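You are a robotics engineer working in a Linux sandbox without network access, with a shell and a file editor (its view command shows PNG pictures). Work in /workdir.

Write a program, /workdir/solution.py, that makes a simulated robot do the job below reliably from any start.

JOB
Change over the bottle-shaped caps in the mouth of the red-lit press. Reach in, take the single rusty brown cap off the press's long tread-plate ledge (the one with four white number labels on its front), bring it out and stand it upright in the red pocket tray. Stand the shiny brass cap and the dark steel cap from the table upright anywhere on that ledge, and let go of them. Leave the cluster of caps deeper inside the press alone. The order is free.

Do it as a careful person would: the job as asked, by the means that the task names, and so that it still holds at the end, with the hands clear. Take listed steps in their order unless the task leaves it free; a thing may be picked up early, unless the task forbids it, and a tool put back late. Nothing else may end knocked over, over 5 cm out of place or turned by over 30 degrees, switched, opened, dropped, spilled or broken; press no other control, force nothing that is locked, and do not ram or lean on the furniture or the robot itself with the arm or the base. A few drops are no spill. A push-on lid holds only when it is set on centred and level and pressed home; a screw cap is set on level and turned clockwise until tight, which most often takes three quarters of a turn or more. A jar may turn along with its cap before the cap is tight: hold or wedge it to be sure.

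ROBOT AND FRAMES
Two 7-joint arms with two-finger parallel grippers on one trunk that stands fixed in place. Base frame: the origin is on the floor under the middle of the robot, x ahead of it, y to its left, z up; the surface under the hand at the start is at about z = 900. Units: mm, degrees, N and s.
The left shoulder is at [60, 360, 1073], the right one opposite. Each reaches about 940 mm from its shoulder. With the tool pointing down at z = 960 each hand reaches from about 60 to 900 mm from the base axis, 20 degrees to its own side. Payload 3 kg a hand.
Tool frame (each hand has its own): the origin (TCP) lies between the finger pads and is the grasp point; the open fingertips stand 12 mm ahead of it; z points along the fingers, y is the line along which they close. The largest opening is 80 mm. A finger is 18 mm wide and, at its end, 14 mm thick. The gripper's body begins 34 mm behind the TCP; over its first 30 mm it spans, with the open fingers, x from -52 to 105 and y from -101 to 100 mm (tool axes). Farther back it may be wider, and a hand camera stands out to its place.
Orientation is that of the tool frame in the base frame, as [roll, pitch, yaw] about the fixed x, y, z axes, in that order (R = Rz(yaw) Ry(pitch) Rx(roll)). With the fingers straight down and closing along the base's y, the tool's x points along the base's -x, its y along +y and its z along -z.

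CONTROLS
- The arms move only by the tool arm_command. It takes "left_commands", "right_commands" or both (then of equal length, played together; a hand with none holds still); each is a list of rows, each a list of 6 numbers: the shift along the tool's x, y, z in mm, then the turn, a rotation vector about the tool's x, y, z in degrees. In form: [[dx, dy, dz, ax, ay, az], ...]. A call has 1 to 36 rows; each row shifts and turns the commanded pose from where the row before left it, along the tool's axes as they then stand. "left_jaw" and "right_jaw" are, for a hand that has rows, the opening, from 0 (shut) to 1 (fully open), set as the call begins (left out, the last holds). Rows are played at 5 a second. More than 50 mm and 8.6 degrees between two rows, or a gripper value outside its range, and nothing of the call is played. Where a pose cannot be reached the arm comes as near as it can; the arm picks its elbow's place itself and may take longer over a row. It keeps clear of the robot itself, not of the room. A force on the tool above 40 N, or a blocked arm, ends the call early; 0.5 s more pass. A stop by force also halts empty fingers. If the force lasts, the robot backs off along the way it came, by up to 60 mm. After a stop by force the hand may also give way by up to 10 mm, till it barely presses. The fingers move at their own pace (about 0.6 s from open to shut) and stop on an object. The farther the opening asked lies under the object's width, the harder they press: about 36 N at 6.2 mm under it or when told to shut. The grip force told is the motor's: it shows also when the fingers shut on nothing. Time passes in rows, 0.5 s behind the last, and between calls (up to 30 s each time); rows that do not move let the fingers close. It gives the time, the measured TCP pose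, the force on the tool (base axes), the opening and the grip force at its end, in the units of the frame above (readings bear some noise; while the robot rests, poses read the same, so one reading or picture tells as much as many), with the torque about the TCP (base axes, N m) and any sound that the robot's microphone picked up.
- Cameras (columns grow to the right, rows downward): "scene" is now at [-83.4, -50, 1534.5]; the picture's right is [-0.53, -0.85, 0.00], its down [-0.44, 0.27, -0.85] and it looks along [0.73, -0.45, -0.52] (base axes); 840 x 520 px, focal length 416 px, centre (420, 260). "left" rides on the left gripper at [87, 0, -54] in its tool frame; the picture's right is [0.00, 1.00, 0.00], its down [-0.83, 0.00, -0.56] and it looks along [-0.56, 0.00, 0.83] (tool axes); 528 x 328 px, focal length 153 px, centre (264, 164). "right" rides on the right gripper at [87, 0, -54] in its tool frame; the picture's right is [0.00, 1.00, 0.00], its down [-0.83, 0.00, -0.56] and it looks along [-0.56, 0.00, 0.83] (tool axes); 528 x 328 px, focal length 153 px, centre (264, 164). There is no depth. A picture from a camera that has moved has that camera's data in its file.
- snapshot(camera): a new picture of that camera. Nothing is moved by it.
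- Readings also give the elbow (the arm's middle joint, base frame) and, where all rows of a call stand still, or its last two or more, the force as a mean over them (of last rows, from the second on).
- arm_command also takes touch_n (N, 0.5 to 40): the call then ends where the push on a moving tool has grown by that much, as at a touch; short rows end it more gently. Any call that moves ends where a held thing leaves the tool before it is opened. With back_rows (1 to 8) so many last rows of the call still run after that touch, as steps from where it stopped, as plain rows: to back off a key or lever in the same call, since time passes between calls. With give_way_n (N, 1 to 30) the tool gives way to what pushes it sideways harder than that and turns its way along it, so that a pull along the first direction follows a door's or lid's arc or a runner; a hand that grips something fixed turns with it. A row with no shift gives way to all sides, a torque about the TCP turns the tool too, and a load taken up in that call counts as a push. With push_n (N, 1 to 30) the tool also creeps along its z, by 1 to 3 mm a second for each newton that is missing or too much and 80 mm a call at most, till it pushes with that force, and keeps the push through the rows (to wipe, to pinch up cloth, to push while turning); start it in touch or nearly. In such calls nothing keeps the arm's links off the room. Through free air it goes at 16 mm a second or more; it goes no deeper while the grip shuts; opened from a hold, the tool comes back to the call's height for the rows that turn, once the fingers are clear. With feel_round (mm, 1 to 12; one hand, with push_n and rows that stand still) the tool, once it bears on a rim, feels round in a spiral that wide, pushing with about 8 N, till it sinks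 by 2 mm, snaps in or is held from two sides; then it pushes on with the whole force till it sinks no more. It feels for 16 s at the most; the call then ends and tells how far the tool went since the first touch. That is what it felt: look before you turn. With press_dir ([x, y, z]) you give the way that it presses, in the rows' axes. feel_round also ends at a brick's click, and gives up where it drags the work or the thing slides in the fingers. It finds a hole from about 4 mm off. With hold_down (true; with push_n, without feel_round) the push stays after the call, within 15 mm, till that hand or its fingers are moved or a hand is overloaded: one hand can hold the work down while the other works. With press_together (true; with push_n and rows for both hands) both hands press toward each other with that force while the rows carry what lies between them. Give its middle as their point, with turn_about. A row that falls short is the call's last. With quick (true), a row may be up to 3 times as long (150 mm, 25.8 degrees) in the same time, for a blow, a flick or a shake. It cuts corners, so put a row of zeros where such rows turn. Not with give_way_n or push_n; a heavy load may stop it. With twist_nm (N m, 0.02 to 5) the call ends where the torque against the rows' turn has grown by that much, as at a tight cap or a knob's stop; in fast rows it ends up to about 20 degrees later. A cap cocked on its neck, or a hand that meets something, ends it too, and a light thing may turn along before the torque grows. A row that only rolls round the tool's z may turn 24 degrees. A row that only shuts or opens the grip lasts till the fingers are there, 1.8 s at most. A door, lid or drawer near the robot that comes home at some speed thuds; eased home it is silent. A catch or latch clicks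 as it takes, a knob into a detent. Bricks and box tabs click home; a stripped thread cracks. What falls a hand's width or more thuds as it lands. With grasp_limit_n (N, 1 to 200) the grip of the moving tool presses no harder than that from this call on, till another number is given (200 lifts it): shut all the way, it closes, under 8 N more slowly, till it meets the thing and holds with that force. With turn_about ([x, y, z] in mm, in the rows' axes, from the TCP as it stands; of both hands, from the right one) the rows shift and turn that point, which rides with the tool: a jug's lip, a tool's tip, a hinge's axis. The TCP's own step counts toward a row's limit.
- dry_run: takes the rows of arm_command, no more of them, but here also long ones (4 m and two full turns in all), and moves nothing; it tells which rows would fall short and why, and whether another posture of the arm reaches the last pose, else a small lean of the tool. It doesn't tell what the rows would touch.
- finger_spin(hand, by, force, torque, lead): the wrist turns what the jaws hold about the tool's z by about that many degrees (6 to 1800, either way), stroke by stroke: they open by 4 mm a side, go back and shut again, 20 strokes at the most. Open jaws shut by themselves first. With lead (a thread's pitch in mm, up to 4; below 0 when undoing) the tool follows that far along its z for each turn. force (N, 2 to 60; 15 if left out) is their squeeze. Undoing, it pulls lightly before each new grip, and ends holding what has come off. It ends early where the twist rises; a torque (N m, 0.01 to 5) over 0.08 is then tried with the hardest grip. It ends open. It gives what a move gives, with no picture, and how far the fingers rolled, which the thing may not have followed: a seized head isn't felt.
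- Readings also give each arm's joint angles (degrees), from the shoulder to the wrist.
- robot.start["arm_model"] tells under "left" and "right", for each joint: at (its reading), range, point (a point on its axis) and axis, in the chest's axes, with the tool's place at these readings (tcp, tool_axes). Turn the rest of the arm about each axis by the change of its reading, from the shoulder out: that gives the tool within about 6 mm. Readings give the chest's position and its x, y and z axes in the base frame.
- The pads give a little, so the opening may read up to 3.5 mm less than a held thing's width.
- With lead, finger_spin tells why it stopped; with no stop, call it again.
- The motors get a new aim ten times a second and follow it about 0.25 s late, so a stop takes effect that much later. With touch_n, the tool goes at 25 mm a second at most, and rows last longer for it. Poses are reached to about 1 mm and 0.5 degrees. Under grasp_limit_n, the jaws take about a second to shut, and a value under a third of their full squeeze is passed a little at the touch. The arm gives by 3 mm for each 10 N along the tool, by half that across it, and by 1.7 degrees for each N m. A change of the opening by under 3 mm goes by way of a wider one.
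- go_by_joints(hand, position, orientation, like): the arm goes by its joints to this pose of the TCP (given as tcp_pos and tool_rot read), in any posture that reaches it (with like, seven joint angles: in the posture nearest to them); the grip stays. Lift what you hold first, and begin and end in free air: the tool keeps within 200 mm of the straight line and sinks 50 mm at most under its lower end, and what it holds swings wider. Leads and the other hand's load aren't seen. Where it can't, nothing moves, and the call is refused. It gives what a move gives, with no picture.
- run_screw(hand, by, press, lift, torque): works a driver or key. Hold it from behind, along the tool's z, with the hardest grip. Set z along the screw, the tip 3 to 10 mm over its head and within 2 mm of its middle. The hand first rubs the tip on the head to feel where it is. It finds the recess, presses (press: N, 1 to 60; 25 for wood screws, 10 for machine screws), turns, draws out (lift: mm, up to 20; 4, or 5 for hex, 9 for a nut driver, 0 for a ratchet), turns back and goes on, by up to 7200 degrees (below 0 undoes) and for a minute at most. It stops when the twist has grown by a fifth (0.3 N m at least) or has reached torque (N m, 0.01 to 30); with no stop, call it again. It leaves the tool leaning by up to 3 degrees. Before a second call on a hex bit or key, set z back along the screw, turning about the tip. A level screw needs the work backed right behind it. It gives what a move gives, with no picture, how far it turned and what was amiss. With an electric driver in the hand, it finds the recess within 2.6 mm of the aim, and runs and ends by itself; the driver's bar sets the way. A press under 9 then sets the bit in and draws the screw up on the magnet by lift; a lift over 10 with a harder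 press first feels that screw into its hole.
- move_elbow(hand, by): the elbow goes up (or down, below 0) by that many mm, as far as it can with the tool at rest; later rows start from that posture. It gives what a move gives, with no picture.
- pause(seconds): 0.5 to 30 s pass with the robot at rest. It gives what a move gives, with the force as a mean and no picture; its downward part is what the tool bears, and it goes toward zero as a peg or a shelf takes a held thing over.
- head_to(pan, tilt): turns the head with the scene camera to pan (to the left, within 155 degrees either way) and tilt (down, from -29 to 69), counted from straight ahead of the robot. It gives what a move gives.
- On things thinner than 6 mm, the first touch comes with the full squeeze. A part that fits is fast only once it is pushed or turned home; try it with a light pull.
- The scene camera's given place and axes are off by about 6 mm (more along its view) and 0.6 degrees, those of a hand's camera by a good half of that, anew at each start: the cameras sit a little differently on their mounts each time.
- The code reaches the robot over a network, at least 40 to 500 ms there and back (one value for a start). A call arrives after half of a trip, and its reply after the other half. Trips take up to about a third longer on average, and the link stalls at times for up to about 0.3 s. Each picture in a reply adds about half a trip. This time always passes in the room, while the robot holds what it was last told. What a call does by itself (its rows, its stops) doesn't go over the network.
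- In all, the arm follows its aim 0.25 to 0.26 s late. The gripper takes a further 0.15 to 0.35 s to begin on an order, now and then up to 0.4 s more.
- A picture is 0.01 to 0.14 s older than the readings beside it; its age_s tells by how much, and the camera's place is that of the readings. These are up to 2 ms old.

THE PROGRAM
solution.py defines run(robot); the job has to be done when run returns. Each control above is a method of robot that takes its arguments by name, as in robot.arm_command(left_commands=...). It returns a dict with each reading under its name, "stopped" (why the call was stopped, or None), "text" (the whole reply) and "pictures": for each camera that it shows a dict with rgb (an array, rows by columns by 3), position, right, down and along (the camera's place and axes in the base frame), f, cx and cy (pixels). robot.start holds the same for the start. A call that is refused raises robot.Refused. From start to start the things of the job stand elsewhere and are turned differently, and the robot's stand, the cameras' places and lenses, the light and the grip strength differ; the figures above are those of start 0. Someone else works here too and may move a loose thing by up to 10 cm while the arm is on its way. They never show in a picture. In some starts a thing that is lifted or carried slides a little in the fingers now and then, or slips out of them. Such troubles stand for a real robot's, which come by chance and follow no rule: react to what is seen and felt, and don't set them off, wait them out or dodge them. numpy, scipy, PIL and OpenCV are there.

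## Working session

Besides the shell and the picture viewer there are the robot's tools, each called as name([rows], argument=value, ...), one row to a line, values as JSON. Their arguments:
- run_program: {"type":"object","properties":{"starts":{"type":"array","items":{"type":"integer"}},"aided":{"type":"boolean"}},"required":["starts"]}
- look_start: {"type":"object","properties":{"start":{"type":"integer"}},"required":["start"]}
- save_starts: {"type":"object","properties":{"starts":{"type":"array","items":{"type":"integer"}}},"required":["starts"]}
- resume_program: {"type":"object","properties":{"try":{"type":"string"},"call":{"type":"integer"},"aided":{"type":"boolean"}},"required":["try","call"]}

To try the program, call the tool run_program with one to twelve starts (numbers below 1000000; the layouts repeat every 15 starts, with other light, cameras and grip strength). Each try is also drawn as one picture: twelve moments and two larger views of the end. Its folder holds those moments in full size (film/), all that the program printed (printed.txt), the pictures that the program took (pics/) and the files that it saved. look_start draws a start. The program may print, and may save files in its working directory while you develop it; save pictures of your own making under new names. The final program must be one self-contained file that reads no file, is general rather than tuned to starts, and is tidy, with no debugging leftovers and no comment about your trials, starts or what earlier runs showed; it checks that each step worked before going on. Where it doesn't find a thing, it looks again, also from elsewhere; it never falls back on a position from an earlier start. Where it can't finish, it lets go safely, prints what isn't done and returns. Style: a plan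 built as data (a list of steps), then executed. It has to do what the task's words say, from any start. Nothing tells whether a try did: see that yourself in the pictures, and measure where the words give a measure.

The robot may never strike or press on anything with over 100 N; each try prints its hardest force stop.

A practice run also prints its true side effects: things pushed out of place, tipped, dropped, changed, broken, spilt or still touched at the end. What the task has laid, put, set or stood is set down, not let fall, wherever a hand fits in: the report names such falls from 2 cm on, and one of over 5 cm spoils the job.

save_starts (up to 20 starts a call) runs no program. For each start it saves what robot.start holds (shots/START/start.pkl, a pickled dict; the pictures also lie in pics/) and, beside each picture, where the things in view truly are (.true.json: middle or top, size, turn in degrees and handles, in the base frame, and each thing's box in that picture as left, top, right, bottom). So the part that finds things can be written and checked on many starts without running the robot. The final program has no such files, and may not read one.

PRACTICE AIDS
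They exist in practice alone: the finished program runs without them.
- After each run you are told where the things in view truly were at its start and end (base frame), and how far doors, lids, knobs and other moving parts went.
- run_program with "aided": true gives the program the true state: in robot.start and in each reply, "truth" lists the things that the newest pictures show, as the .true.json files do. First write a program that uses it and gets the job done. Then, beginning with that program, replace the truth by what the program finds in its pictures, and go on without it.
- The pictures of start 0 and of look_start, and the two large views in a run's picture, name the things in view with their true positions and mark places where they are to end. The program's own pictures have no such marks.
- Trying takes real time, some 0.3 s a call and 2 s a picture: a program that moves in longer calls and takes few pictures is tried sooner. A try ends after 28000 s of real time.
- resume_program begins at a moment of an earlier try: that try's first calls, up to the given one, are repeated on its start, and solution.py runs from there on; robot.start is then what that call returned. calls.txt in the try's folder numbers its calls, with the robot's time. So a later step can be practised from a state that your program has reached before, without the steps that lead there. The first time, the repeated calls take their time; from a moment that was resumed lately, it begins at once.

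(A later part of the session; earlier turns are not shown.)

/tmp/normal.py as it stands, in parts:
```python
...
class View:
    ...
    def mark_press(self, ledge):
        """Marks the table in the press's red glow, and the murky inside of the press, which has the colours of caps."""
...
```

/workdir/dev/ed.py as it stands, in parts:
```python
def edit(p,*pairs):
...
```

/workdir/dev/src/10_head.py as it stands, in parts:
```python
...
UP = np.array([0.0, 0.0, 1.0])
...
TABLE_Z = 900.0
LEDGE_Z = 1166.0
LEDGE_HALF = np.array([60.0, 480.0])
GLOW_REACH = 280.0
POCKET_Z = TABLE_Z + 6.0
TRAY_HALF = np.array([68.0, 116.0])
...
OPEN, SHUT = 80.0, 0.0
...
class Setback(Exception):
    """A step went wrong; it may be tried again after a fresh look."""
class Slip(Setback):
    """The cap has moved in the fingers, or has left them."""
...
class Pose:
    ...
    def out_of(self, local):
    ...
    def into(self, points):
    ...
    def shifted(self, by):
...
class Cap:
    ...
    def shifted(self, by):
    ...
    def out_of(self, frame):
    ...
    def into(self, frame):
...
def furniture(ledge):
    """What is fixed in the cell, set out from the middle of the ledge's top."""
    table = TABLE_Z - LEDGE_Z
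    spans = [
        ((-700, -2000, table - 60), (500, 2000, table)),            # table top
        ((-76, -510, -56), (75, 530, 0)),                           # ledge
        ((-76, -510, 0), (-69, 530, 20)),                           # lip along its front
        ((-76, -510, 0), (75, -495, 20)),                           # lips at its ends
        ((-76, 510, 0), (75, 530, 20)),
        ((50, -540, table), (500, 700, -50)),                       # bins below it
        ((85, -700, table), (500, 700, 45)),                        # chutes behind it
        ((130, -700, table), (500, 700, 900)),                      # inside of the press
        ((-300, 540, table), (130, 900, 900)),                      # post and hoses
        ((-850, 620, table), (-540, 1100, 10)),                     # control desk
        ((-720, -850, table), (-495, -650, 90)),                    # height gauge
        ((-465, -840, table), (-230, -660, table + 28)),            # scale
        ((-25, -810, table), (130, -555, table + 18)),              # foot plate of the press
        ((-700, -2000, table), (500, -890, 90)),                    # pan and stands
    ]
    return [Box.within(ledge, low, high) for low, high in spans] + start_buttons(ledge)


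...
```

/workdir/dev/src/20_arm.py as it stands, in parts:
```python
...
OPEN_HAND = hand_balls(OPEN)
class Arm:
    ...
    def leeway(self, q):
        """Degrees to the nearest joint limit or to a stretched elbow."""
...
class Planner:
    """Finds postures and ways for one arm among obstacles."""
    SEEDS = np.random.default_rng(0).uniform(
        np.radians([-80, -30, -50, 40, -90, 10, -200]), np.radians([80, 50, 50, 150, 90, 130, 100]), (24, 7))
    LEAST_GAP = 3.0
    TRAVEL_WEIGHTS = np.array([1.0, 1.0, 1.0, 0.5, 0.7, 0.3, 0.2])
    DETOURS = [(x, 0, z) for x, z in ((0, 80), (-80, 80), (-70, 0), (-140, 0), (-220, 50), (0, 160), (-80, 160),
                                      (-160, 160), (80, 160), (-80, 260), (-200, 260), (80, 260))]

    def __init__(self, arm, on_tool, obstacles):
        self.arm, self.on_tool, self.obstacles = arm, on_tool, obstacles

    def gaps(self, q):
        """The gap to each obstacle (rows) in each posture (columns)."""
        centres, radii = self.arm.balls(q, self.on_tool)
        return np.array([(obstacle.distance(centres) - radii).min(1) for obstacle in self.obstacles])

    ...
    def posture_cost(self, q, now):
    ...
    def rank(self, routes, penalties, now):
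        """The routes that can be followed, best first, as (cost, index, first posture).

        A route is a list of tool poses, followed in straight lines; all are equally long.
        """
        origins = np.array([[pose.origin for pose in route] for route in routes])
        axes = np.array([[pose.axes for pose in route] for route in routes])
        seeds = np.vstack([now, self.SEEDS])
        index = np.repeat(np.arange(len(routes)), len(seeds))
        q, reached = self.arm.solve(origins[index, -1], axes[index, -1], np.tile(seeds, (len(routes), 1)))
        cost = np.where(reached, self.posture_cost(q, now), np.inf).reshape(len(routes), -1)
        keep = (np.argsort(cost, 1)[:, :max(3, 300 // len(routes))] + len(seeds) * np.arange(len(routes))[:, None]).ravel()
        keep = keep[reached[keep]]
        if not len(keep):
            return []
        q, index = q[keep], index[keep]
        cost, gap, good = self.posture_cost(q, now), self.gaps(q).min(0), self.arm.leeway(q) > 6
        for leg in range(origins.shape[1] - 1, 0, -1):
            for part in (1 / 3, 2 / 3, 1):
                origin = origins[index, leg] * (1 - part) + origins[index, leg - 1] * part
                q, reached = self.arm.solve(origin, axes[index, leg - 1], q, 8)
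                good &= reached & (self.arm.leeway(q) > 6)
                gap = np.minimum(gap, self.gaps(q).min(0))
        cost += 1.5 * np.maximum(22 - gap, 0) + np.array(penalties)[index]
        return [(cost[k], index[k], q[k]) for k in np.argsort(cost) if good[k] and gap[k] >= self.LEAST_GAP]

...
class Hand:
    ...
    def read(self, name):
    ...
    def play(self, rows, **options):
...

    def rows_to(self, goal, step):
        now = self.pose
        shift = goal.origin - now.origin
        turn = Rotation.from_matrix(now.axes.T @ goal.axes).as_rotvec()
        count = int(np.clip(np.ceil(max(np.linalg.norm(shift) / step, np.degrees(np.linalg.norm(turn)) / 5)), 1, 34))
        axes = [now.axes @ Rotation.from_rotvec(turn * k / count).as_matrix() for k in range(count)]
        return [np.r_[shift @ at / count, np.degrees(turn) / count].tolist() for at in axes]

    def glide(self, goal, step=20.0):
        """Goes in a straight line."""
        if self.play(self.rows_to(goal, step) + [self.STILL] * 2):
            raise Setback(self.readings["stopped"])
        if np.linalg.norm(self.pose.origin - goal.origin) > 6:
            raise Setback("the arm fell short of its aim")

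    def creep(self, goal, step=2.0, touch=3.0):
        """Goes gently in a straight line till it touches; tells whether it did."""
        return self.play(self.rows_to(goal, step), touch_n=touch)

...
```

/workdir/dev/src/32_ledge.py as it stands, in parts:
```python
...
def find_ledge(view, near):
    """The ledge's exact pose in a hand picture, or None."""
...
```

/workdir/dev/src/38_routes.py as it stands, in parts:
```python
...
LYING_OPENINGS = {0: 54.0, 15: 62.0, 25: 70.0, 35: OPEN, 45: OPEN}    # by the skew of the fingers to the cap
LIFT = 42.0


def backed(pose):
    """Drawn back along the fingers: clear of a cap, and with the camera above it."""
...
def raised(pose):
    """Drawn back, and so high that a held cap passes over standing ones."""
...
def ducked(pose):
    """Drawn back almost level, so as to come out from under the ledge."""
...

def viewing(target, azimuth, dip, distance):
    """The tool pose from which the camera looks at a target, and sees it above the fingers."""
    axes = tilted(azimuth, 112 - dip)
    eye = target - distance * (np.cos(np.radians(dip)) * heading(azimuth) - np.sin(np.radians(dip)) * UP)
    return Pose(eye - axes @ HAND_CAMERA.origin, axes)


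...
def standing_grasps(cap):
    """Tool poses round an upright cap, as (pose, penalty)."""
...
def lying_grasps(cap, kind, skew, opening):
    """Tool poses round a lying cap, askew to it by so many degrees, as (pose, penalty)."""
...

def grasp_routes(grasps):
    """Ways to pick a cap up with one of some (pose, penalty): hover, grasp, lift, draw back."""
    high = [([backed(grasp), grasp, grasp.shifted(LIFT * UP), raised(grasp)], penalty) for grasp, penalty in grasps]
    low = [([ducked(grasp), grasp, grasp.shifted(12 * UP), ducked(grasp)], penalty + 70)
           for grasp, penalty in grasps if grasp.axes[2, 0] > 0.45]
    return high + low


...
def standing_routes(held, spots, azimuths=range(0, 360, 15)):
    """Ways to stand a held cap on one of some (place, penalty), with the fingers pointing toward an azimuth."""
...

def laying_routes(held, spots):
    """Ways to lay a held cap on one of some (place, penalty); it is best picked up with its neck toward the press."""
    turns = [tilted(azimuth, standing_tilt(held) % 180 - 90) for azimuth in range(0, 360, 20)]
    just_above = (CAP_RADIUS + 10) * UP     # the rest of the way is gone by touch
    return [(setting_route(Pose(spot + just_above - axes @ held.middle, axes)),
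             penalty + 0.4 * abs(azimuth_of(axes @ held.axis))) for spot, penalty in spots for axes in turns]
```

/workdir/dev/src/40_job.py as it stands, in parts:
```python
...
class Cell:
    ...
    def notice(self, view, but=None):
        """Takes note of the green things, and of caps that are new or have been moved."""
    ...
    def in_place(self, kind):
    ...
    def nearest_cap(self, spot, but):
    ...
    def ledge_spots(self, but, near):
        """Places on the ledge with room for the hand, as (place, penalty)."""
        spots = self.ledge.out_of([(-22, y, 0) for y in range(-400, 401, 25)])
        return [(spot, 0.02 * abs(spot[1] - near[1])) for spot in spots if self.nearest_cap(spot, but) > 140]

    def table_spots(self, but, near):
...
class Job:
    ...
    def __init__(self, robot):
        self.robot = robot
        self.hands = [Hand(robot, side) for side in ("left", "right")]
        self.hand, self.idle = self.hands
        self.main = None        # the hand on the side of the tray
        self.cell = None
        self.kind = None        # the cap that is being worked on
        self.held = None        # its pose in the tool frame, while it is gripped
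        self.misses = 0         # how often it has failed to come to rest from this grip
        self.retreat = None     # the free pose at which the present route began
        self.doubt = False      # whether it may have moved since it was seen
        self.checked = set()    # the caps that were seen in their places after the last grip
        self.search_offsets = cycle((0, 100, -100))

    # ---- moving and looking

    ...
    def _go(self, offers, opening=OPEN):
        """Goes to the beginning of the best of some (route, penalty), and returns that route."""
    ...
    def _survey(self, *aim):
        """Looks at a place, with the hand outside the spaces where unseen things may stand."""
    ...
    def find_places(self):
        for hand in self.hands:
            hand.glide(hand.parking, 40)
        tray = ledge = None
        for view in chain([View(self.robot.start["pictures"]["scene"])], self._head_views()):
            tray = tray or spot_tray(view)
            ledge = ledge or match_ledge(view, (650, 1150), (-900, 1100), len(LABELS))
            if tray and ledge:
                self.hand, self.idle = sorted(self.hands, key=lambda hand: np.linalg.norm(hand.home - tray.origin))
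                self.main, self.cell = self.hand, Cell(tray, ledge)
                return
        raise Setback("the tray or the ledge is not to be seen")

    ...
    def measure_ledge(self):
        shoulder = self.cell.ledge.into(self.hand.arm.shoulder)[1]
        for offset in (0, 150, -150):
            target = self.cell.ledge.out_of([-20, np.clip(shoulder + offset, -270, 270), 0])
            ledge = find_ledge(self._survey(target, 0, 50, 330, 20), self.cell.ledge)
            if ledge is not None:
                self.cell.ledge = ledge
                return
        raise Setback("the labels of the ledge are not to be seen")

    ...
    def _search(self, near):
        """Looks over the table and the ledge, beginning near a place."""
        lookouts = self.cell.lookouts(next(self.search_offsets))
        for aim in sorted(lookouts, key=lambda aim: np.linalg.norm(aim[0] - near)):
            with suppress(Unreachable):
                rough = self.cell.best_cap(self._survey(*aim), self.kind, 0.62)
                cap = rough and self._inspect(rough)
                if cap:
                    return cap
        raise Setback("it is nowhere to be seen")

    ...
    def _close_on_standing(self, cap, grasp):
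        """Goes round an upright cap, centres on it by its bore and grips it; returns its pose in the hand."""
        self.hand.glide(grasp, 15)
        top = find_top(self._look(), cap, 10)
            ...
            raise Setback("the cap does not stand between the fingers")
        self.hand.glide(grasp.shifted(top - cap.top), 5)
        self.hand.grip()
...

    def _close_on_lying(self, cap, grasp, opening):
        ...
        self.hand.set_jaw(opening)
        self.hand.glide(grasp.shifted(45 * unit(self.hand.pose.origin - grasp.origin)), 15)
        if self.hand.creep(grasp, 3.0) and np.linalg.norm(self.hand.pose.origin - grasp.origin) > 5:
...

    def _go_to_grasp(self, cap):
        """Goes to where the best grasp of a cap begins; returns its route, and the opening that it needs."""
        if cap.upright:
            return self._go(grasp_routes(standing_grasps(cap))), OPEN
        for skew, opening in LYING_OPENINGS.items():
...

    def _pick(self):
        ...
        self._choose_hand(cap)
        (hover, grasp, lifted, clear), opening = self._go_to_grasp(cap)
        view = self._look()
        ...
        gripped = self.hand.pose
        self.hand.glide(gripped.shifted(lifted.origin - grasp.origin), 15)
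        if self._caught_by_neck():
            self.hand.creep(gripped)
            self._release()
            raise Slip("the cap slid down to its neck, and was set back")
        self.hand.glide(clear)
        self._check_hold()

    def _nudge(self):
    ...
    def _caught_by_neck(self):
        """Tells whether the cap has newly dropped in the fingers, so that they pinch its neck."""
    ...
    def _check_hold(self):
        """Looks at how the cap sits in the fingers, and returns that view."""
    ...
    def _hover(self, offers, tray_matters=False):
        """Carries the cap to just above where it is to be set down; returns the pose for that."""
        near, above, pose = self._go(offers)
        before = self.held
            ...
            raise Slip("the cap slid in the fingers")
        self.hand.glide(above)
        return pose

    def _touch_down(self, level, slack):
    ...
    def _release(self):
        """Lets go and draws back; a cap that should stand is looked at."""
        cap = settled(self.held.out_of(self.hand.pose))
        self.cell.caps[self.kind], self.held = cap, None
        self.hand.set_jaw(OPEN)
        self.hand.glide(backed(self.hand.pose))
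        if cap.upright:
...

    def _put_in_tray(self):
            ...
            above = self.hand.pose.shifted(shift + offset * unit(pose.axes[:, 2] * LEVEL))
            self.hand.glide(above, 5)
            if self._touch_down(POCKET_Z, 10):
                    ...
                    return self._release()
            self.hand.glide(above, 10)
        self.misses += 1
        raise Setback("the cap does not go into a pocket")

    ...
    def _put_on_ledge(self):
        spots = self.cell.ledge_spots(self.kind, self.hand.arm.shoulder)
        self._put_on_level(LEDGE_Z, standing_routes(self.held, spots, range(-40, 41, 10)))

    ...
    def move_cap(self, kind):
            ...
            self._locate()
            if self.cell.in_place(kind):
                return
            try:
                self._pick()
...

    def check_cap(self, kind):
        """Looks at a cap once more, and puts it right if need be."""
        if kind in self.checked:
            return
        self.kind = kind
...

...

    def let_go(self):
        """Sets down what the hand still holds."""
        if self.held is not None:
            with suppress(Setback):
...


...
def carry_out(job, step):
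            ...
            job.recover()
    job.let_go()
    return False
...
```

View /tmp/a.png

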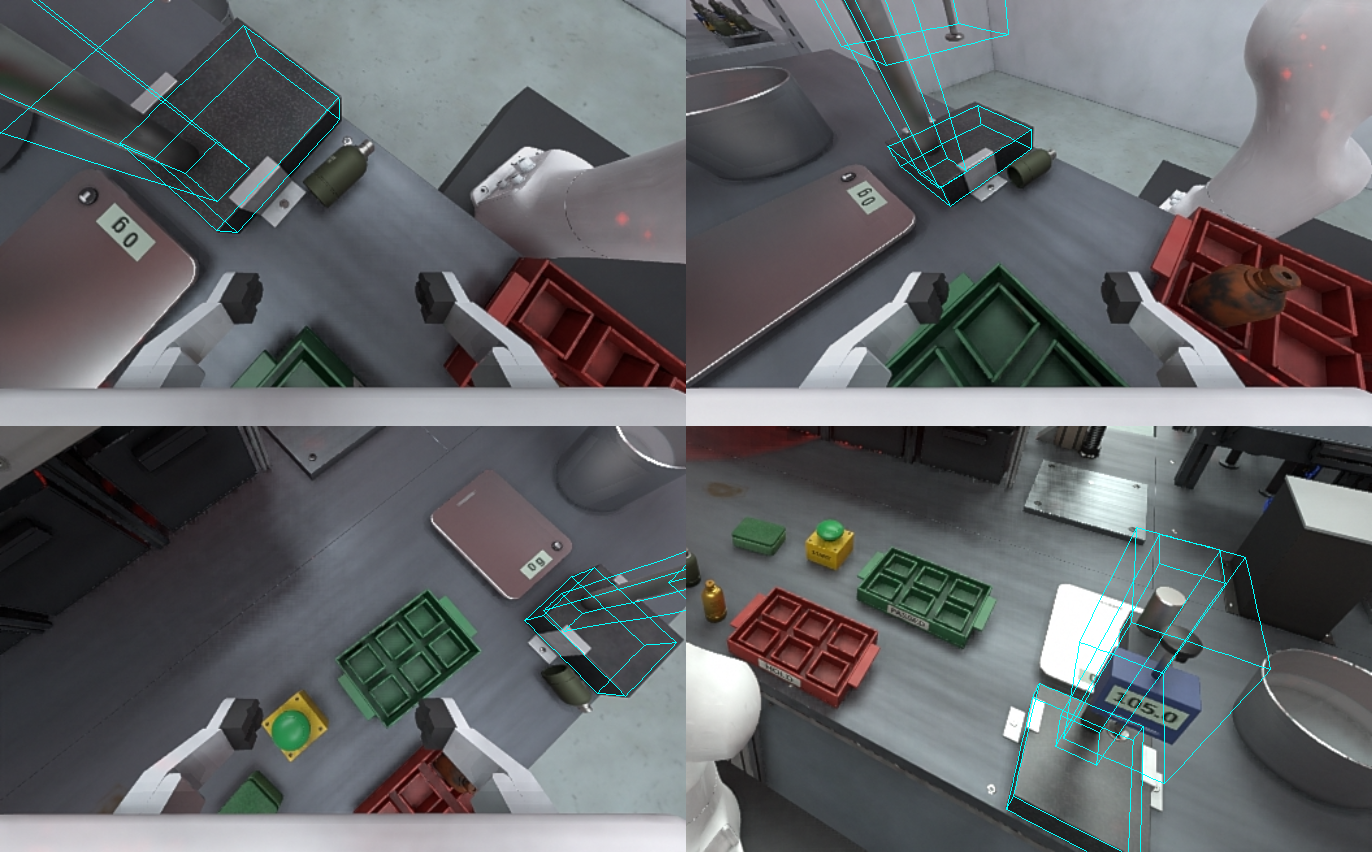

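```bash
cd /workdir/dev; cp -r src src_020; cat > /tmp/e.py <<'E'
exec(open('/workdir/dev/ed.py').read())
edit('10_head.py',
("""        ((-720, -850, table), (-495, -650, 90)),                    # height gauge
""","""        ((-675, -825, table), (-500, -660, table + 42)),            # height gauge: base, column and head
        ((-560, -770, table), (-510, -715, 60)),
        ((-650, -790, table + 125), (-510, -690, 60)),
"""))
edit('20_arm.py',
("""        cost, gap, good = self.posture_cost(q, now), self.gaps(q).min(0), self.arm.leeway(q) > 6
""","""        cost, gap, good = self.posture_cost(q, now), self.gaps(q).min(0), self.arm.leeway(q) > 6
"""),
("""        cost += 1.5 * np.maximum(22 - gap, 0) + np.array(penalties)[index]
""","""        cost = np.maximum(cost, self.posture_cost(q, now)) + 1.5 * np.maximum(22 - gap, 0) + np.array(penalties)[index]
"""),
("""    DETOURS = [(x, 0, z) for x, z in ((0, 80), (-80, 80), (-70, 0), (-140, 0), (-220, 50), (0, 160), (-80, 160),
                                      (-160, 160), (80, 160), (-80, 260), (-200, 260), (80, 260))]
""","""    DETOURS = [(x, 0, z) for x, z in ((0, 30), (0, 80), (-80, 80), (-70, 0), (-140, 0), (-220, 50), (0, 160),
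                                      (-80, 160), (-160, 160), (80, 160), (-80, 260), (-200, 260), (80, 260))]
"""),
('''    def rows_to(self, goal, step):
        now = self.pose
        shift = goal.origin - now.origin
        turn = Rotation.from_matrix(now.axes.T @ goal.axes).as_rotvec()
        count = int(np.clip(np.ceil(max(np.linalg.norm(shift) / step, np.degrees(np.linalg.norm(turn)) / 5)), 1, 34))
        axes = [now.axes @ Rotation.from_rotvec(turn * k / count).as_matrix() for k in range(count)]
        return [np.r_[shift @ at / count, np.degrees(turn) / count].tolist() for at in axes]

    def glide(self, goal, step=20.0):
        """Goes in a straight line."""
        if self.play(self.rows_to(goal, step) + [self.STILL] * 2):
            raise Setback(self.readings["stopped"])
        if np.linalg.norm(self.pose.origin - goal.origin) > 6:
            raise Setback("the arm fell short of its aim")
''','''    def rows_through(self, goals, step):
        rows = []
        for start, goal in zip([self.pose, *goals], goals):
            shift = goal.origin - start.origin
            turn = Rotation.from_matrix(start.axes.T @ goal.axes).as_rotvec(degrees=True)
            count = int(np.clip(np.ceil(max(np.linalg.norm(shift) / step, np.linalg.norm(turn) / 5)), 1, 34 // len(goals)))
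            axes = start.axes @ Rotation.from_rotvec(np.outer(np.arange(count) / count, turn), degrees=True).as_matrix()
            rows += [(np.r_[shift @ at, turn] / count).tolist() for at in axes]
        return rows

    def glide(self, *goals, step=20.0):
        """Goes in straight lines."""
        if self.play(self.rows_through(goals, step) + [self.STILL] * 2):
            raise Setback(self.readings["stopped"])
        if np.linalg.norm(self.pose.origin - goals[-1].origin) > 6:
            raise Setback("the arm fell short of its aim")
'''),
("return self.play(self.rows_to(goal, step), touch_n=touch)","return self.play(self.rows_through([goal], step), touch_n=touch)"))
edit('38_routes.py',
("""LIFT = 42.0
""","""LIFT = 42.0
CARRY_HEIGHT = 110.0    # over the table: a cap passes over what stands there, and does not fall far if it slips
"""),
('''def viewing(target''','''def down_from_ledge(lifted, ledge):
    """From just above the ledge: out over its lip, and down in front of it to where caps are carried."""
    foremost = (ledge.into(lifted.out_of(OPEN_HAND[:, :3]))[:, 0] + OPEN_HAND[:, 3]).max()
    foremost = max(foremost, ledge.into(lifted.origin)[0] + 55)     # the held cap
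    out = lifted.shifted((LEDGE_FRONT - 28 - foremost) * ledge.axes[:, 0])
    return [out, out.shifted((TABLE_Z + CARRY_HEIGHT - LEDGE_Z - LIFT) * UP)]


def viewing(target'''),
('''def grasp_routes(grasps):
    """Ways to pick a cap up with one of some (pose, penalty): hover, grasp, lift, draw back."""
    high = [([backed(grasp), grasp, grasp.shifted(LIFT * UP), raised(grasp)], penalty) for grasp, penalty in grasps]
    low = [([ducked(grasp), grasp, grasp.shifted(12 * UP), ducked(grasp)], penalty + 70)
           for grasp, penalty in grasps if grasp.axes[2, 0] > 0.45]
    return high + low
''','''def grasp_routes(grasps, ledge):
    """Ways to pick a cap up with one of some (pose, penalty): hover, grasp, lift, bring out."""
    routes = []
    for grasp, penalty in grasps:
        lifted, on_ledge = grasp.shifted(LIFT * UP), grasp.origin[2] > LEDGE_Z
        away = down_from_ledge(lifted, ledge) if on_ledge else [raised(grasp)]
        routes.append(([backed(grasp), grasp, lifted, *away], penalty))
        if not on_ledge and grasp.axes[2, 0] > 0.45:
            routes.append(([ducked(grasp), grasp, grasp.shifted(12 * UP), ducked(grasp)], penalty + 70))
    return routes
'''),
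('''def laying_routes(''','''def ledge_routes(held, spots, ledge):
    """Ways to stand a held cap on the ledge: draw near below it, rise, hover, set down."""
    return [([*reversed(down_from_ledge(above, ledge)), above, pose], penalty)
            for (_, above, pose), penalty in standing_routes(held, spots, range(-40, 41, 10))]


def laying_routes('''))
edit('10_head.py',("LEDGE_HALF = np.array([60.0, 480.0])\n","LEDGE_HALF = np.array([60.0, 480.0])\nLEDGE_FRONT = -76.0\n"),
("""        ((-76, -510, -56), (75, 530, 0)),                           # ledge
        ((-76, -510, 0), (-69, 530, 20)),                           # lip along its front
        ((-76, -510, 0), (75, -495, 20)),                           # lips at its ends
        ((-76, 510, 0), (75, 530, 20)),
""","""        ((LEDGE_FRONT, -510, -56), (75, 530, 0)),                   # ledge
        ((LEDGE_FRONT, -510, 0), (-69, 530, 20)),                   # lip along its front
        ((LEDGE_FRONT, -510, 0), (75, -495, 20)),                   # lips at its ends
        ((LEDGE_FRONT, 510, 0), (75, 530, 20)),
"""))
edit('40_job.py',
('''        """Places on the ledge with room for the hand, as (place, penalty)."""
        spots = self.ledge.out_of([(-22, y, 0) for y in range(-400, 401, 25)])
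        return [(spot, 0.02 * abs(spot[1] - near[1])) for spot in spots if self.nearest_cap(spot, but) > 140]
''','''        """Places on the ledge with room for the hand, as (place, penalty); those near its ends are worst."""
        spots = {y: self.ledge.out_of([-22, y, 0]) for y in range(-400, 401, 25)}
        return [(spot, 0.02 * abs(spot[1] - near[1]) + 0.08 * max(abs(y) - 250, 0))
                for y, spot in spots.items() if self.nearest_cap(spot, but) > 140]
'''),
("""        self.retreat = None     # the free pose at which the present route began
        self.doubt = False      # whether it may have moved since it was seen
""","""        self.doubt = False      # whether it may have moved since it was seen
        self.retreat = None     # a free pose that the hand can reach in a straight line
        self.fallen = set()     # the caps that have slipped out, and have not been set down since
        self.given_up = []      # a cap is listed for each step that failed with it
"""),
("hand.glide(hand.parking, 40)","hand.glide(hand.parking, step=40)"),
("""            ledge = find_ledge(self._survey(target, 0, 50, 330, 20), self.cell.ledge)
            if ledge is not None:
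                self.cell.ledge = ledge
                return
""","""            view = self._survey(target, 0, 50, 330, 20)
            ledge = find_ledge(view, self.cell.ledge)
            if ledge is not None:
                self.cell.ledge = ledge
                self.cell.caps.pop("rusty", None)   # only now can it be told from the brown things behind the ledge
                view.mark_press(ledge)
                self.cell.notice(view)
                return
"""),
("self.hand.glide(grasp, 15)","self.hand.glide(grasp, step=15)"),
("self.hand.glide(grasp.shifted(top - cap.top), 5)","self.hand.glide(grasp.shifted(top - cap.top), step=5)"),
("grasp.origin)), 15)","grasp.origin)), step=15)"),
("return self._go(grasp_routes(standing_grasps(cap))), OPEN","return self._go(grasp_routes(standing_grasps(cap), self.cell.ledge)), OPEN"),
("""            with suppress(Unreachable):
                return self._go(grasp_routes(lying_grasps(cap, self.kind, skew, opening)), opening), opening
""","""            with suppress(Unreachable):
                grasps = lying_grasps(cap, self.kind, skew, opening)
                return self._go(grasp_routes(grasps, self.cell.ledge), opening), opening
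"""),
("(hover, grasp, lifted, clear), opening = self._go_to_grasp(cap)","(hover, grasp, lifted, *away), opening = self._go_to_grasp(cap)"),
("""        self.hand.glide(gripped.shifted(lifted.origin - grasp.origin), 15)
        if self._caught_by_neck():
            self.hand.creep(gripped)
            self._release()
            raise Slip("the cap slid down to its neck, and was set back")
        self.hand.glide(clear)
        self._check_hold()
""","""        if self.cell.in_place(self.kind):   # it fell there, and only has to be set down properly
            self.hand.glide(gripped.shifted(10 * UP), step=10)
            self.hand.creep(gripped.shifted(-6 * UP))
            return self._release()
        self.hand.glide(gripped.shifted(lifted.origin - grasp.origin), step=15)
        if self._caught_by_neck():
            self.hand.creep(gripped)
            self._release()
            raise Slip("the cap slid down to its neck, and was set back")
        self.retreat = away[0]
        self.hand.glide(*away, step=25)
        self._check_hold()
"""),
("near, above, pose = self._go(offers)","*lead, above, pose = self._go(offers)"),
("""        self.hand.glide(above)
        return pose
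""","""        self.retreat = lead[-1]
        self.hand.glide(*lead[1:], above, step=25)
        return pose
"""),
("""        self.cell.caps[self.kind], self.held = cap, None
""","""        self.cell.caps[self.kind], self.held = cap, None
        self.fallen.discard(self.kind)
"""),
("self.hand.glide(above, 5)","self.hand.glide(above, step=5)"),
("""            self.hand.glide(above, 10)
        self.misses += 1
        raise Setback("the cap does not""","""            self.hand.glide(above, step=10)
        self.misses += 1
        raise Setback("the cap does not"""),
("self.hand.glide(above, 10)","self.hand.glide(above, step=10)"),
("standing_routes(self.held, spots, range(-40, 41, 10))","ledge_routes(self.held, spots, self.cell.ledge)"),
("""            if self.cell.in_place(kind):
                return
""","""            if self.cell.in_place(kind) and kind not in self.fallen:
                return
"""),
("        if kind in self.checked:\n","        if kind in self.checked or self.given_up.count(kind) > 1:\n"),
("""                self.held = None
                self.cell.caps.pop(self.kind, None)
""","""                self.held = None
                self.cell.caps.pop(self.kind, None)
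                self.fallen.add(self.kind)
"""),
('''    def let_go(self):
        """Sets down what the hand still holds."""
''','''    def give_up(self):
        """Ends a step that has failed, and sets down what the hand still holds."""
        self.given_up.append(self.kind)
'''),
("job.let_go()","job.give_up()"),
)
E
python /tmp/e.py; grep -n "glide(" src/40_job.py | grep -v "step=" ; cat feas.py | head -40
```

```text
322:            self.hand.glide(hover)
351:        self.hand.glide(hover)
403:        self.hand.glide(backed(self.hand.pose))
501:                    self.hand.glide(self.retreat)
exec(open('/workdir/dev/rp.py').read())
job,fr=replay('010_start14',52,own=True); old=job
start,calls=loadcalls('010_start14')
job=Job(Fake(start,calls,0)); job.hand,job.idle=job.hands[1],job.hands[0]
for h in job.hands: h.readings=old.hand.readings
job.cell=Cell(Pose(old.cell.tray.origin,old.cell.tray.axes),Pose(old.cell.ledge.origin,old.cell.ledge.axes))
job.cell.clutter.taken,job.cell.clutter.nearest,job.cell.clutter.grid=old.cell.clutter.taken,old.cell.clutter.nearest,old.cell.clutter.grid
job.cell.caps={k:Cap(c.foot,c.axis) for k,c in old.cell.caps.items()}; job.kind='steel'
def plan(offers,opening=OPEN):
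    pl=job._planner(hand_balls(opening),job.kind); tr=job._planner(hand_balls(OPEN,job.held),job.kind if job.held else None,job.cell.spaces())
    for route,q in islice(pl.choices(offers,job.hand.joints),24):
        if tr.way(job.hand.joints,q,15): return route
def lying(dx,dy,az,level=TABLE_Z): return Cap(job.cell.ledge.out_of([dx,dy,level-LEDGE_Z+18.2])-39*heading(az),heading(az))
def verdict(cap):
    job.cell.caps['steel']=cap; r=None
    for skew,opening in LYING_OPENINGS.items():
        r=plan(grasp_routes(lying_grasps(cap,'steel',skew,opening)),opening)
        if r: return (str(regrips_needed(squared(cap.into(r[1])),'steel'))+(f's{skew}' if skew else '')+"'"*int(r[1].origin[2]-cap.middle[2]>3)).ljust(5)
    return 'n    ' if plan(nudge_routes(cap,job.cell.obstacles('steel')+brinks(job.cell.ledge),job.hand.home),SHUT) else '-    '
if __name__=='__main__':
    t=time.time()
    cap=lying(-325,-41,32); print('by the sponge',verdict(cap),time.time()-t)
    r=plan(nudge_routes(cap,job.cell.obstacles('steel')+brinks(job.cell.ledge),job.hand.home),SHUT); print(r and (r[1].origin,r[2].origin,r[1].axes[:,2]))
    for dx,dy,level in eval(sys.argv[1]):
        print(dx,dy,level,' '.join(verdict(lying(dx,dy,az,level)) for az in range(0,360,30)),'view',plan(job._close_views(lying(dx,dy,0,level),85)) is not None,flush=True)
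    print(time.time()-t)
```

```bash
cd /workdir/dev; wc -l src/*.py; cat build.sh; cat src/10_head.py
```

```text
  219 src/10_head.py
  284 src/20_arm.py
  253 src/30_view.py
   59 src/32_ledge.py
  227 src/34_caps.py
  171 src/38_routes.py
  578 src/40_job.py
 1791 total
#!/bin/bash
cd /workdir/dev
python - "$@" <<'P'
import sys,glob
s="\n\n\n".join(open(f).read().strip("\n") for f in sorted(glob.glob('src/*.py')))+"\n"
if len(sys.argv)>1: s+=open('devwrap.py').read()
compile(s,'solution.py','exec'); open('/workdir/solution.py','w').write(s); print(len(s.splitlines()),'lines')
P
"""Change over the caps of the red-lit press.

The rusty cap goes from the ledge into a pocket of the red tray; the brass cap
and the steel cap go from the table onto the ledge. One arm does the work, with
the hand tilted so that it reaches the ledge and its camera looks down on the
cap. Units are mm, degrees and N, in the base frame unless said otherwise.
"""
from contextlib import suppress
from dataclasses import dataclass
from functools import cache
from itertools import chain, cycle, islice, product
from operator import itemgetter
from typing import Callable

import cv2
import numpy as np
from scipy.ndimage import distance_transform_edt, map_coordinates
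from scipy.sparse.csgraph import dijkstra
from scipy.spatial.transform import Rotation

UP = np.array([0.0, 0.0, 1.0])
LEVEL = np.array([1.0, 1.0, 0.0])

# Sizes of the things. Where they stand is measured anew in every run.
TABLE_Z = 900.0
LEDGE_Z = 1166.0
LEDGE_HALF = np.array([60.0, 480.0])
LEDGE_FRONT = -76.0
GLOW_REACH = 280.0
POCKET_Z = TABLE_Z + 6.0
TRAY_HALF = np.array([68.0, 116.0])
TRAY_BODY_HALF = np.array([68.0, 99.0])
TRAY_HEIGHT = 30.0
POCKET_HALF = np.array([23.0, 23.0])
POCKET_RIM = 26.0
POCKETS = [(x, y) for x in (-31.5, 31.5) for y in (-63.0, 0.0, 63.0)]
CAP_RADIUS = 18.2
CAP_HEIGHT = 78.0
OPEN, SHUT = 80.0, 0.0
PARKING = np.array([280.0, 450.0, 1440.0])


class Setback(Exception):
    """A step went wrong; it may be tried again after a fresh look."""


class Slip(Setback):
    """The cap has moved in the fingers, or has left them."""


class Unreachable(Setback):
    """None of the routes on offer can be taken."""


# ---------------------------------------------------------------- geometry

def unit(v):
    return v / np.linalg.norm(v, axis=-1, keepdims=True)


def heading(degrees):
    return np.array([np.cos(np.radians(degrees)), np.sin(np.radians(degrees)), 0.0])


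def azimuth_of(vector):
    return np.degrees(np.arctan2(vector[1], vector[0]))


def about_z(degrees):
    return np.column_stack([heading(degrees), heading(degrees + 90), UP])


def outside(beyond):
    """The signed distance from a solid, given how far a point lies beyond each pair of its faces."""
    return np.linalg.norm(np.maximum(beyond, 0), axis=-1) + np.minimum(beyond.max(-1), 0)


def tilted(azimuth, tilt):
    """Tool axes with the fingers leaning from straight down toward azimuth, camera on top."""
    sin, cos = np.sin(np.radians(tilt)), np.cos(np.radians(tilt))
    x = cos * heading(azimuth) + sin * UP
    z = sin * heading(azimuth) - cos * UP
    return np.column_stack([x, np.cross(z, x), z])


@dataclass
class Pose:
    """An origin and the axes (as columns) of a frame."""
    origin: np.ndarray
    axes: np.ndarray

    @staticmethod
    def level(x, y, z, yaw):
        return Pose(np.array([x, y, z], float), about_z(yaw))

    @property
    def yaw(self):
        return azimuth_of(self.axes[:, 0])

    def out_of(self, local):
        return np.asarray(local) @ self.axes.T + self.origin

    def into(self, points):
        return (np.asarray(points) - self.origin) @ self.axes

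    def shifted(self, by):
        return Pose(self.origin + by, self.axes)


@dataclass
class Cap:
    """The middle of a cap's foot, and the direction from there to its neck."""
    foot: np.ndarray
    axis: np.ndarray

    @staticmethod
    def around(middle, axis):
        return Cap(middle - axis * CAP_HEIGHT / 2, axis)

    @property
    def middle(self):
        return self.foot + self.axis * CAP_HEIGHT / 2

    @property
    def top(self):
        return self.foot + self.axis * CAP_HEIGHT

    @property
    def upright(self):
        return self.axis[2] > np.cos(np.radians(12))

    def shifted(self, by):
        return Cap(self.foot + by, self.axis)

    def out_of(self, frame):
        return Cap(frame.out_of(self.foot), frame.axes @ self.axis)

    def into(self, frame):
        return Cap(frame.into(self.foot), self.axis @ frame.axes)

    def distance(self, points):
        height = (points - self.foot) @ self.axis
        radial = np.linalg.norm(points - self.foot - height[..., None] * self.axis, axis=-1)
        return np.min([outside(np.stack([radial - radius, np.abs(height - top / 2) - top / 2], -1))
                       for radius, top in ((CAP_RADIUS + 2, 60), (11, CAP_HEIGHT + 1))], 0)


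@dataclass
class Box:
    """An obstacle."""
    centre: Pose
    half: np.ndarray

    @staticmethod
    def within(frame, low, high):
        low, high = np.array(low, float), np.array(high, float)
        return Box(Pose(frame.out_of((low + high) / 2), frame.axes), (high - low) / 2)

    def distance(self, points):
        return outside(np.abs(self.centre.into(points)) - self.half)


def room(obstacles, points):
    """How far each point is from the nearest obstacle."""
    return np.min([obstacle.distance(points) for obstacle in obstacles], 0)


# The hand's camera in the tool frame, and a finger's sections from its tip back:
# z, inner and outer y from the pad's face, and half its width in x.
HAND_CAMERA = Pose(np.array([87.0, 0.0, -54.0]), np.array([[0, -0.8257, -0.564], [1, 0, 0], [0, -0.564, 0.8257]]))
FINGER = [(12, 0, 14, 9), (-10, 0, 15, 9), (-24, 6, 25, 11), (-40, 6, 36, 12)]


def furniture(ledge):
    """What is fixed in the cell, set out from the middle of the ledge's top."""
    table = TABLE_Z - LEDGE_Z
    spans = [
        ((-700, -2000, table - 60), (500, 2000, table)),            # table top
        ((LEDGE_FRONT, -510, -56), (75, 530, 0)),                   # ledge
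        ((LEDGE_FRONT, -510, 0), (-69, 530, 20)),                   # lip along its front
        ((LEDGE_FRONT, -510, 0), (75, -495, 20)),                   # lips at its ends
        ((LEDGE_FRONT, 510, 0), (75, 530, 20)),
        ((50, -540, table), (500, 700, -50)),                       # bins below it
        ((85, -700, table), (500, 700, 45)),                        # chutes behind it
        ((130, -700, table), (500, 700, 900)),                      # inside of the press
        ((-300, 540, table), (130, 900, 900)),                      # post and hoses
        ((-850, 620, table), (-540, 1100, 10)),                     # control desk
        ((-675, -825, table), (-500, -660, table + 42)),            # height gauge: base, column and head
        ((-560, -770, table), (-510, -715, 60)),
        ((-650, -790, table + 125), (-510, -690, 60)),
        ((-465, -840, table), (-230, -660, table + 28)),            # scale
        ((-25, -810, table), (130, -555, table + 18)),              # foot plate of the press
        ((-700, -2000, table), (500, -890, 90)),                    # pan and stands
    ]
    return [Box.within(ledge, low, high) for low, high in spans] + start_buttons(ledge)


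def start_buttons(ledge):
    table = TABLE_Z - LEDGE_Z
    return [Box.within(ledge, (-408, y - 38, table), (-332, y + 38, table + 78)) for y in (-255, 255)]


def brinks(ledge):
    """The edges over which a cap could roll."""
    table = TABLE_Z - LEDGE_Z
    return [Box.within(ledge, (-900, -2000, table), (-650, 2000, table + 60)),
            Box.within(ledge, (40, -510, 0), (90, 530, 60))]


def table_space(ledge):
    """Where loose things may be on the table."""
    return Box.within(ledge, (-700, -890, TABLE_Z - LEDGE_Z), (50, 620, TABLE_Z - LEDGE_Z + 85))


def ledge_space(ledge):
    """Where loose things may be on the ledge."""
    return Box.within(ledge, (-80, -505, 0), (85, 525, 85))
```

```bash
cd /workdir/dev; cat src/38_routes.py
```

```text
# ------------------------------------------------------------------ routes
# Each function offers routes to choose from, as (list of tool poses, penalty).

GRIP_HEIGHT = 45.0
NECK_GRIP_HEIGHT = 82.0
TILT_PENALTIES = {45: 0, 50: 1, 55: 3, 60: 6, 38: 12, 28: 50}
LYING_OPENINGS = {0: 54.0, 15: 62.0, 25: 70.0, 35: OPEN, 45: OPEN}    # by the skew of the fingers to the cap
LIFT = 42.0
CARRY_HEIGHT = 110.0    # over the table: a cap passes over what stands there, and does not fall far if it slips


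def backed(pose):
    """Drawn back along the fingers: clear of a cap, and with the camera above it."""
    return pose.shifted(-100 * pose.axes[:, 2] + 10 * UP)


def raised(pose):
    """Drawn back, and so high that a held cap passes over standing ones."""
    return backed(pose).shifted(30 * UP)


def ducked(pose):
    """Drawn back almost level, so as to come out from under the ledge."""
    return pose.shifted(-170 * heading(azimuth_of(pose.axes[:, 2])) + 30 * UP)


def down_from_ledge(lifted, ledge):
    """From just above the ledge: out over its lip, and down in front of it to where caps are carried."""
    foremost = (ledge.into(lifted.out_of(OPEN_HAND[:, :3]))[:, 0] + OPEN_HAND[:, 3]).max()
    foremost = max(foremost, ledge.into(lifted.origin)[0] + 55)     # the held cap
    out = lifted.shifted((LEDGE_FRONT - 28 - foremost) * ledge.axes[:, 0])
    return [out, out.shifted((TABLE_Z + CARRY_HEIGHT - LEDGE_Z - LIFT) * UP)]


def viewing(target, azimuth, dip, distance):
    """The tool pose from which the camera looks at a target, and sees it above the fingers."""
    axes = tilted(azimuth, 112 - dip)
    eye = target - distance * (np.cos(np.radians(dip)) * heading(azimuth) - np.sin(np.radians(dip)) * UP)
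    return Pose(eye - axes @ HAND_CAMERA.origin, axes)


def view_routes(target, azimuth, dip, distance, spread=40):
    return [([viewing(target, azimuth + turn, dip - flatter, distance)], 0.4 * abs(turn) + 0.8 * flatter)
            for turn in np.linspace(-spread, spread, 9) for flatter in (0, 10, 20)]


def close_view_routes(target, obstacles, azimuth, dip):
    """Views from all round that have a free line of sight; those from an azimuth and a dip are best."""
    offers = []
    for turn, slope, distance in product(range(-180, 180, 20), (85, 70, 60, 50, 40, 30), (210, 290)):
        pose = viewing(target, azimuth + turn, slope, distance)
        sight = target + np.linspace(0.25, 1, 12)[:, None] * (pose.out_of(HAND_CAMERA.origin) - target)
        if room(obstacles, sight).min() > 15:
            offers.append(([pose], 0.1 * abs(turn) + 0.8 * abs(slope - dip) + 0.2 * distance))
    return offers


def grip_height(held):
    return -held.foot @ held.axis


def standing_tilt(held):
    """The tilt of the tool at which a held cap is upright."""
    return np.degrees(np.arctan2(held.axis[0], -held.axis[2]))


def regrips_needed(held, kind):
    """0 if a cap so held can go to its place; 1 if it has to be stood on the table first; 2 if laid there."""
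    room_below = ((OPEN_HAND[:, :3] - held.foot) @ held.axis - OPEN_HAND[:, 3]).min()
    if room_below < 7:
        return 2
    tilt = standing_tilt(held)
    camera_above, camera_below = 33 < tilt < 66 and room_below > 21, -50 < tilt < -33
    if kind == "rusty":     # it goes into a pocket only if it sits firmly and the camera sees its top
        return 0 if camera_above and grip_height(held) < 60 else 1
    return 0 if camera_above or camera_below else 1


def fits_in_hand(held, opening):
    """Tells whether a cap so placed clears the palm, and the fingers as they go round it."""
    heights, radii = CAP_PROFILE
    nearest_palm = (held.foot[2] + heights * held.axis[2] - radii * np.hypot(*held.axis[:2])).min()
    pad_edges = np.array(list(product((-9, 9), (-opening / 2, opening / 2), range(-30, 13, 6))))
    return nearest_palm > -31 and held.distance(pad_edges).min() > 3


def squared(held):
    """A cap turns square to the fingers as they close on it."""
    axis = unit(held.axis * (1, 0, 1))
    return Cap((held.foot + grip_height(held) * (held.axis - axis)) * (1, 0, 1), axis)


def standing_grasps(cap):
    """Tool poses round an upright cap, as (pose, penalty)."""
    return [(Pose(cap.foot + GRIP_HEIGHT * cap.axis, tilted(azimuth, tilt)), penalty)
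            for azimuth, (tilt, penalty) in product(range(0, 360, 10), TILT_PENALTIES.items())]


def lying_grasps(cap, kind, skew, opening):
    """Tool poses round a lying cap, askew to it by so many degrees, as (pose, penalty)."""
    grasps = []
    turns = {way + side * skew for way in (0, 180) for side in (-1, 1)}
    tilts = range(-20, 61, 8) if skew else range(-28, 61, 4)
    for turn, tilt, height, above in product(sorted(turns), tilts, (49, 38, 26, 14), (1, 5)):
        grasp = Pose(cap.foot + height * cap.axis + above * UP, tilted(azimuth_of(cap.axis) + turn, tilt))
        held = cap.into(grasp)
        if fits_in_hand(held, opening) and (not skew or 20 < height < 45):
            regrips = regrips_needed(squared(held), kind)
            grasps.append((grasp, 45 * regrips + 0.3 * abs(tilt) * (regrips == 2) + 2.5 * above + 9 * (height < 20)))
    return grasps


def grasp_routes(grasps, ledge):
    """Ways to pick a cap up with one of some (pose, penalty): hover, grasp, lift, bring out."""
    routes = []
    for grasp, penalty in grasps:
        lifted, on_ledge = grasp.shifted(LIFT * UP), grasp.origin[2] > LEDGE_Z
        away = down_from_ledge(lifted, ledge) if on_ledge else [raised(grasp)]
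        routes.append(([backed(grasp), grasp, lifted, *away], penalty))
        if not on_ledge and grasp.axes[2, 0] > 0.45:
            routes.append(([ducked(grasp), grasp, grasp.shifted(12 * UP), ducked(grasp)], penalty + 70))
    return routes


def nudge_routes(cap, obstacles, toward):
    """Ways to push a lying cap into the open with shut fingers: hover, beside it, pushed, drawn back."""
    routes = []
    outline = cap.foot + np.outer((10, 30, 50), cap.axis) + 5 * UP
    across = heading(azimuth_of(cap.axis) + 90)
    for turn, length in product((0, 90, 180, 270), (35, 60, 90, 130)):
        azimuth = azimuth_of(cap.axis) + turn
        push = length * heading(azimuth)
        passing = room(obstacles, outline + np.linspace(0, 1, 8)[:, None, None] * push).min(1)
        if passing.min() < min(passing[0] - 3, CAP_RADIUS):
            continue
        finger_room = room(obstacles, cap.middle + push + np.outer((-35, 35), across) + 15 * UP).min()
        penalty = 0.1 * length + 2 * max(30 - finger_room, 0) + 0.1 * np.linalg.norm(cap.middle + push - toward)
        beside = cap.middle + 2 * UP - (22 + (CAP_RADIUS if turn % 180 else CAP_HEIGHT / 2)) * heading(azimuth)
        for lean, tilt in [(0, 0), (0, 20), (0, 45), (180, 0), (180, -20), (90, 0), (90, 35), (-90, 0), (-90, 35)]:
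            start = Pose(beside, tilted(azimuth + lean, tilt))
            end = start.shifted(push + 8 * heading(azimuth))
            routes.append(([backed(start), start, end, backed(end.shifted(-15 * heading(azimuth)))], penalty))
    return routes


def setting_route(pose):
    """The way to set a cap down: draw near, hover, set down."""
    return [raised(pose), pose.shifted(LIFT * UP), pose]


def standing_routes(held, spots, azimuths=range(0, 360, 15)):
    """Ways to stand a held cap on one of some (place, penalty), with the fingers pointing toward an azimuth."""
    tilt = standing_tilt(held)
    turns = [tilted(azimuth + 180 * (tilt < 0), tilt) for azimuth in azimuths]
    return [(setting_route(Pose(spot - axes @ held.foot, axes)), penalty) for spot, penalty in spots for axes in turns]


def ledge_routes(held, spots, ledge):
    """Ways to stand a held cap on the ledge: draw near below it, rise, hover, set down."""
    return [([*reversed(down_from_ledge(above, ledge)), above, pose], penalty)
            for (_, above, pose), penalty in standing_routes(held, spots, range(-40, 41, 10))]


def laying_routes(held, spots):
    """Ways to lay a held cap on one of some (place, penalty); it is best picked up with its neck toward the press."""
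    turns = [tilted(azimuth, standing_tilt(held) % 180 - 90) for azimuth in range(0, 360, 20)]
    just_above = (CAP_RADIUS + 10) * UP     # the rest of the way is gone by touch
    return [(setting_route(Pose(spot + just_above - axes @ held.middle, axes)),
             penalty + 0.4 * abs(azimuth_of(axes @ held.axis))) for spot, penalty in spots for axes in turns]
```

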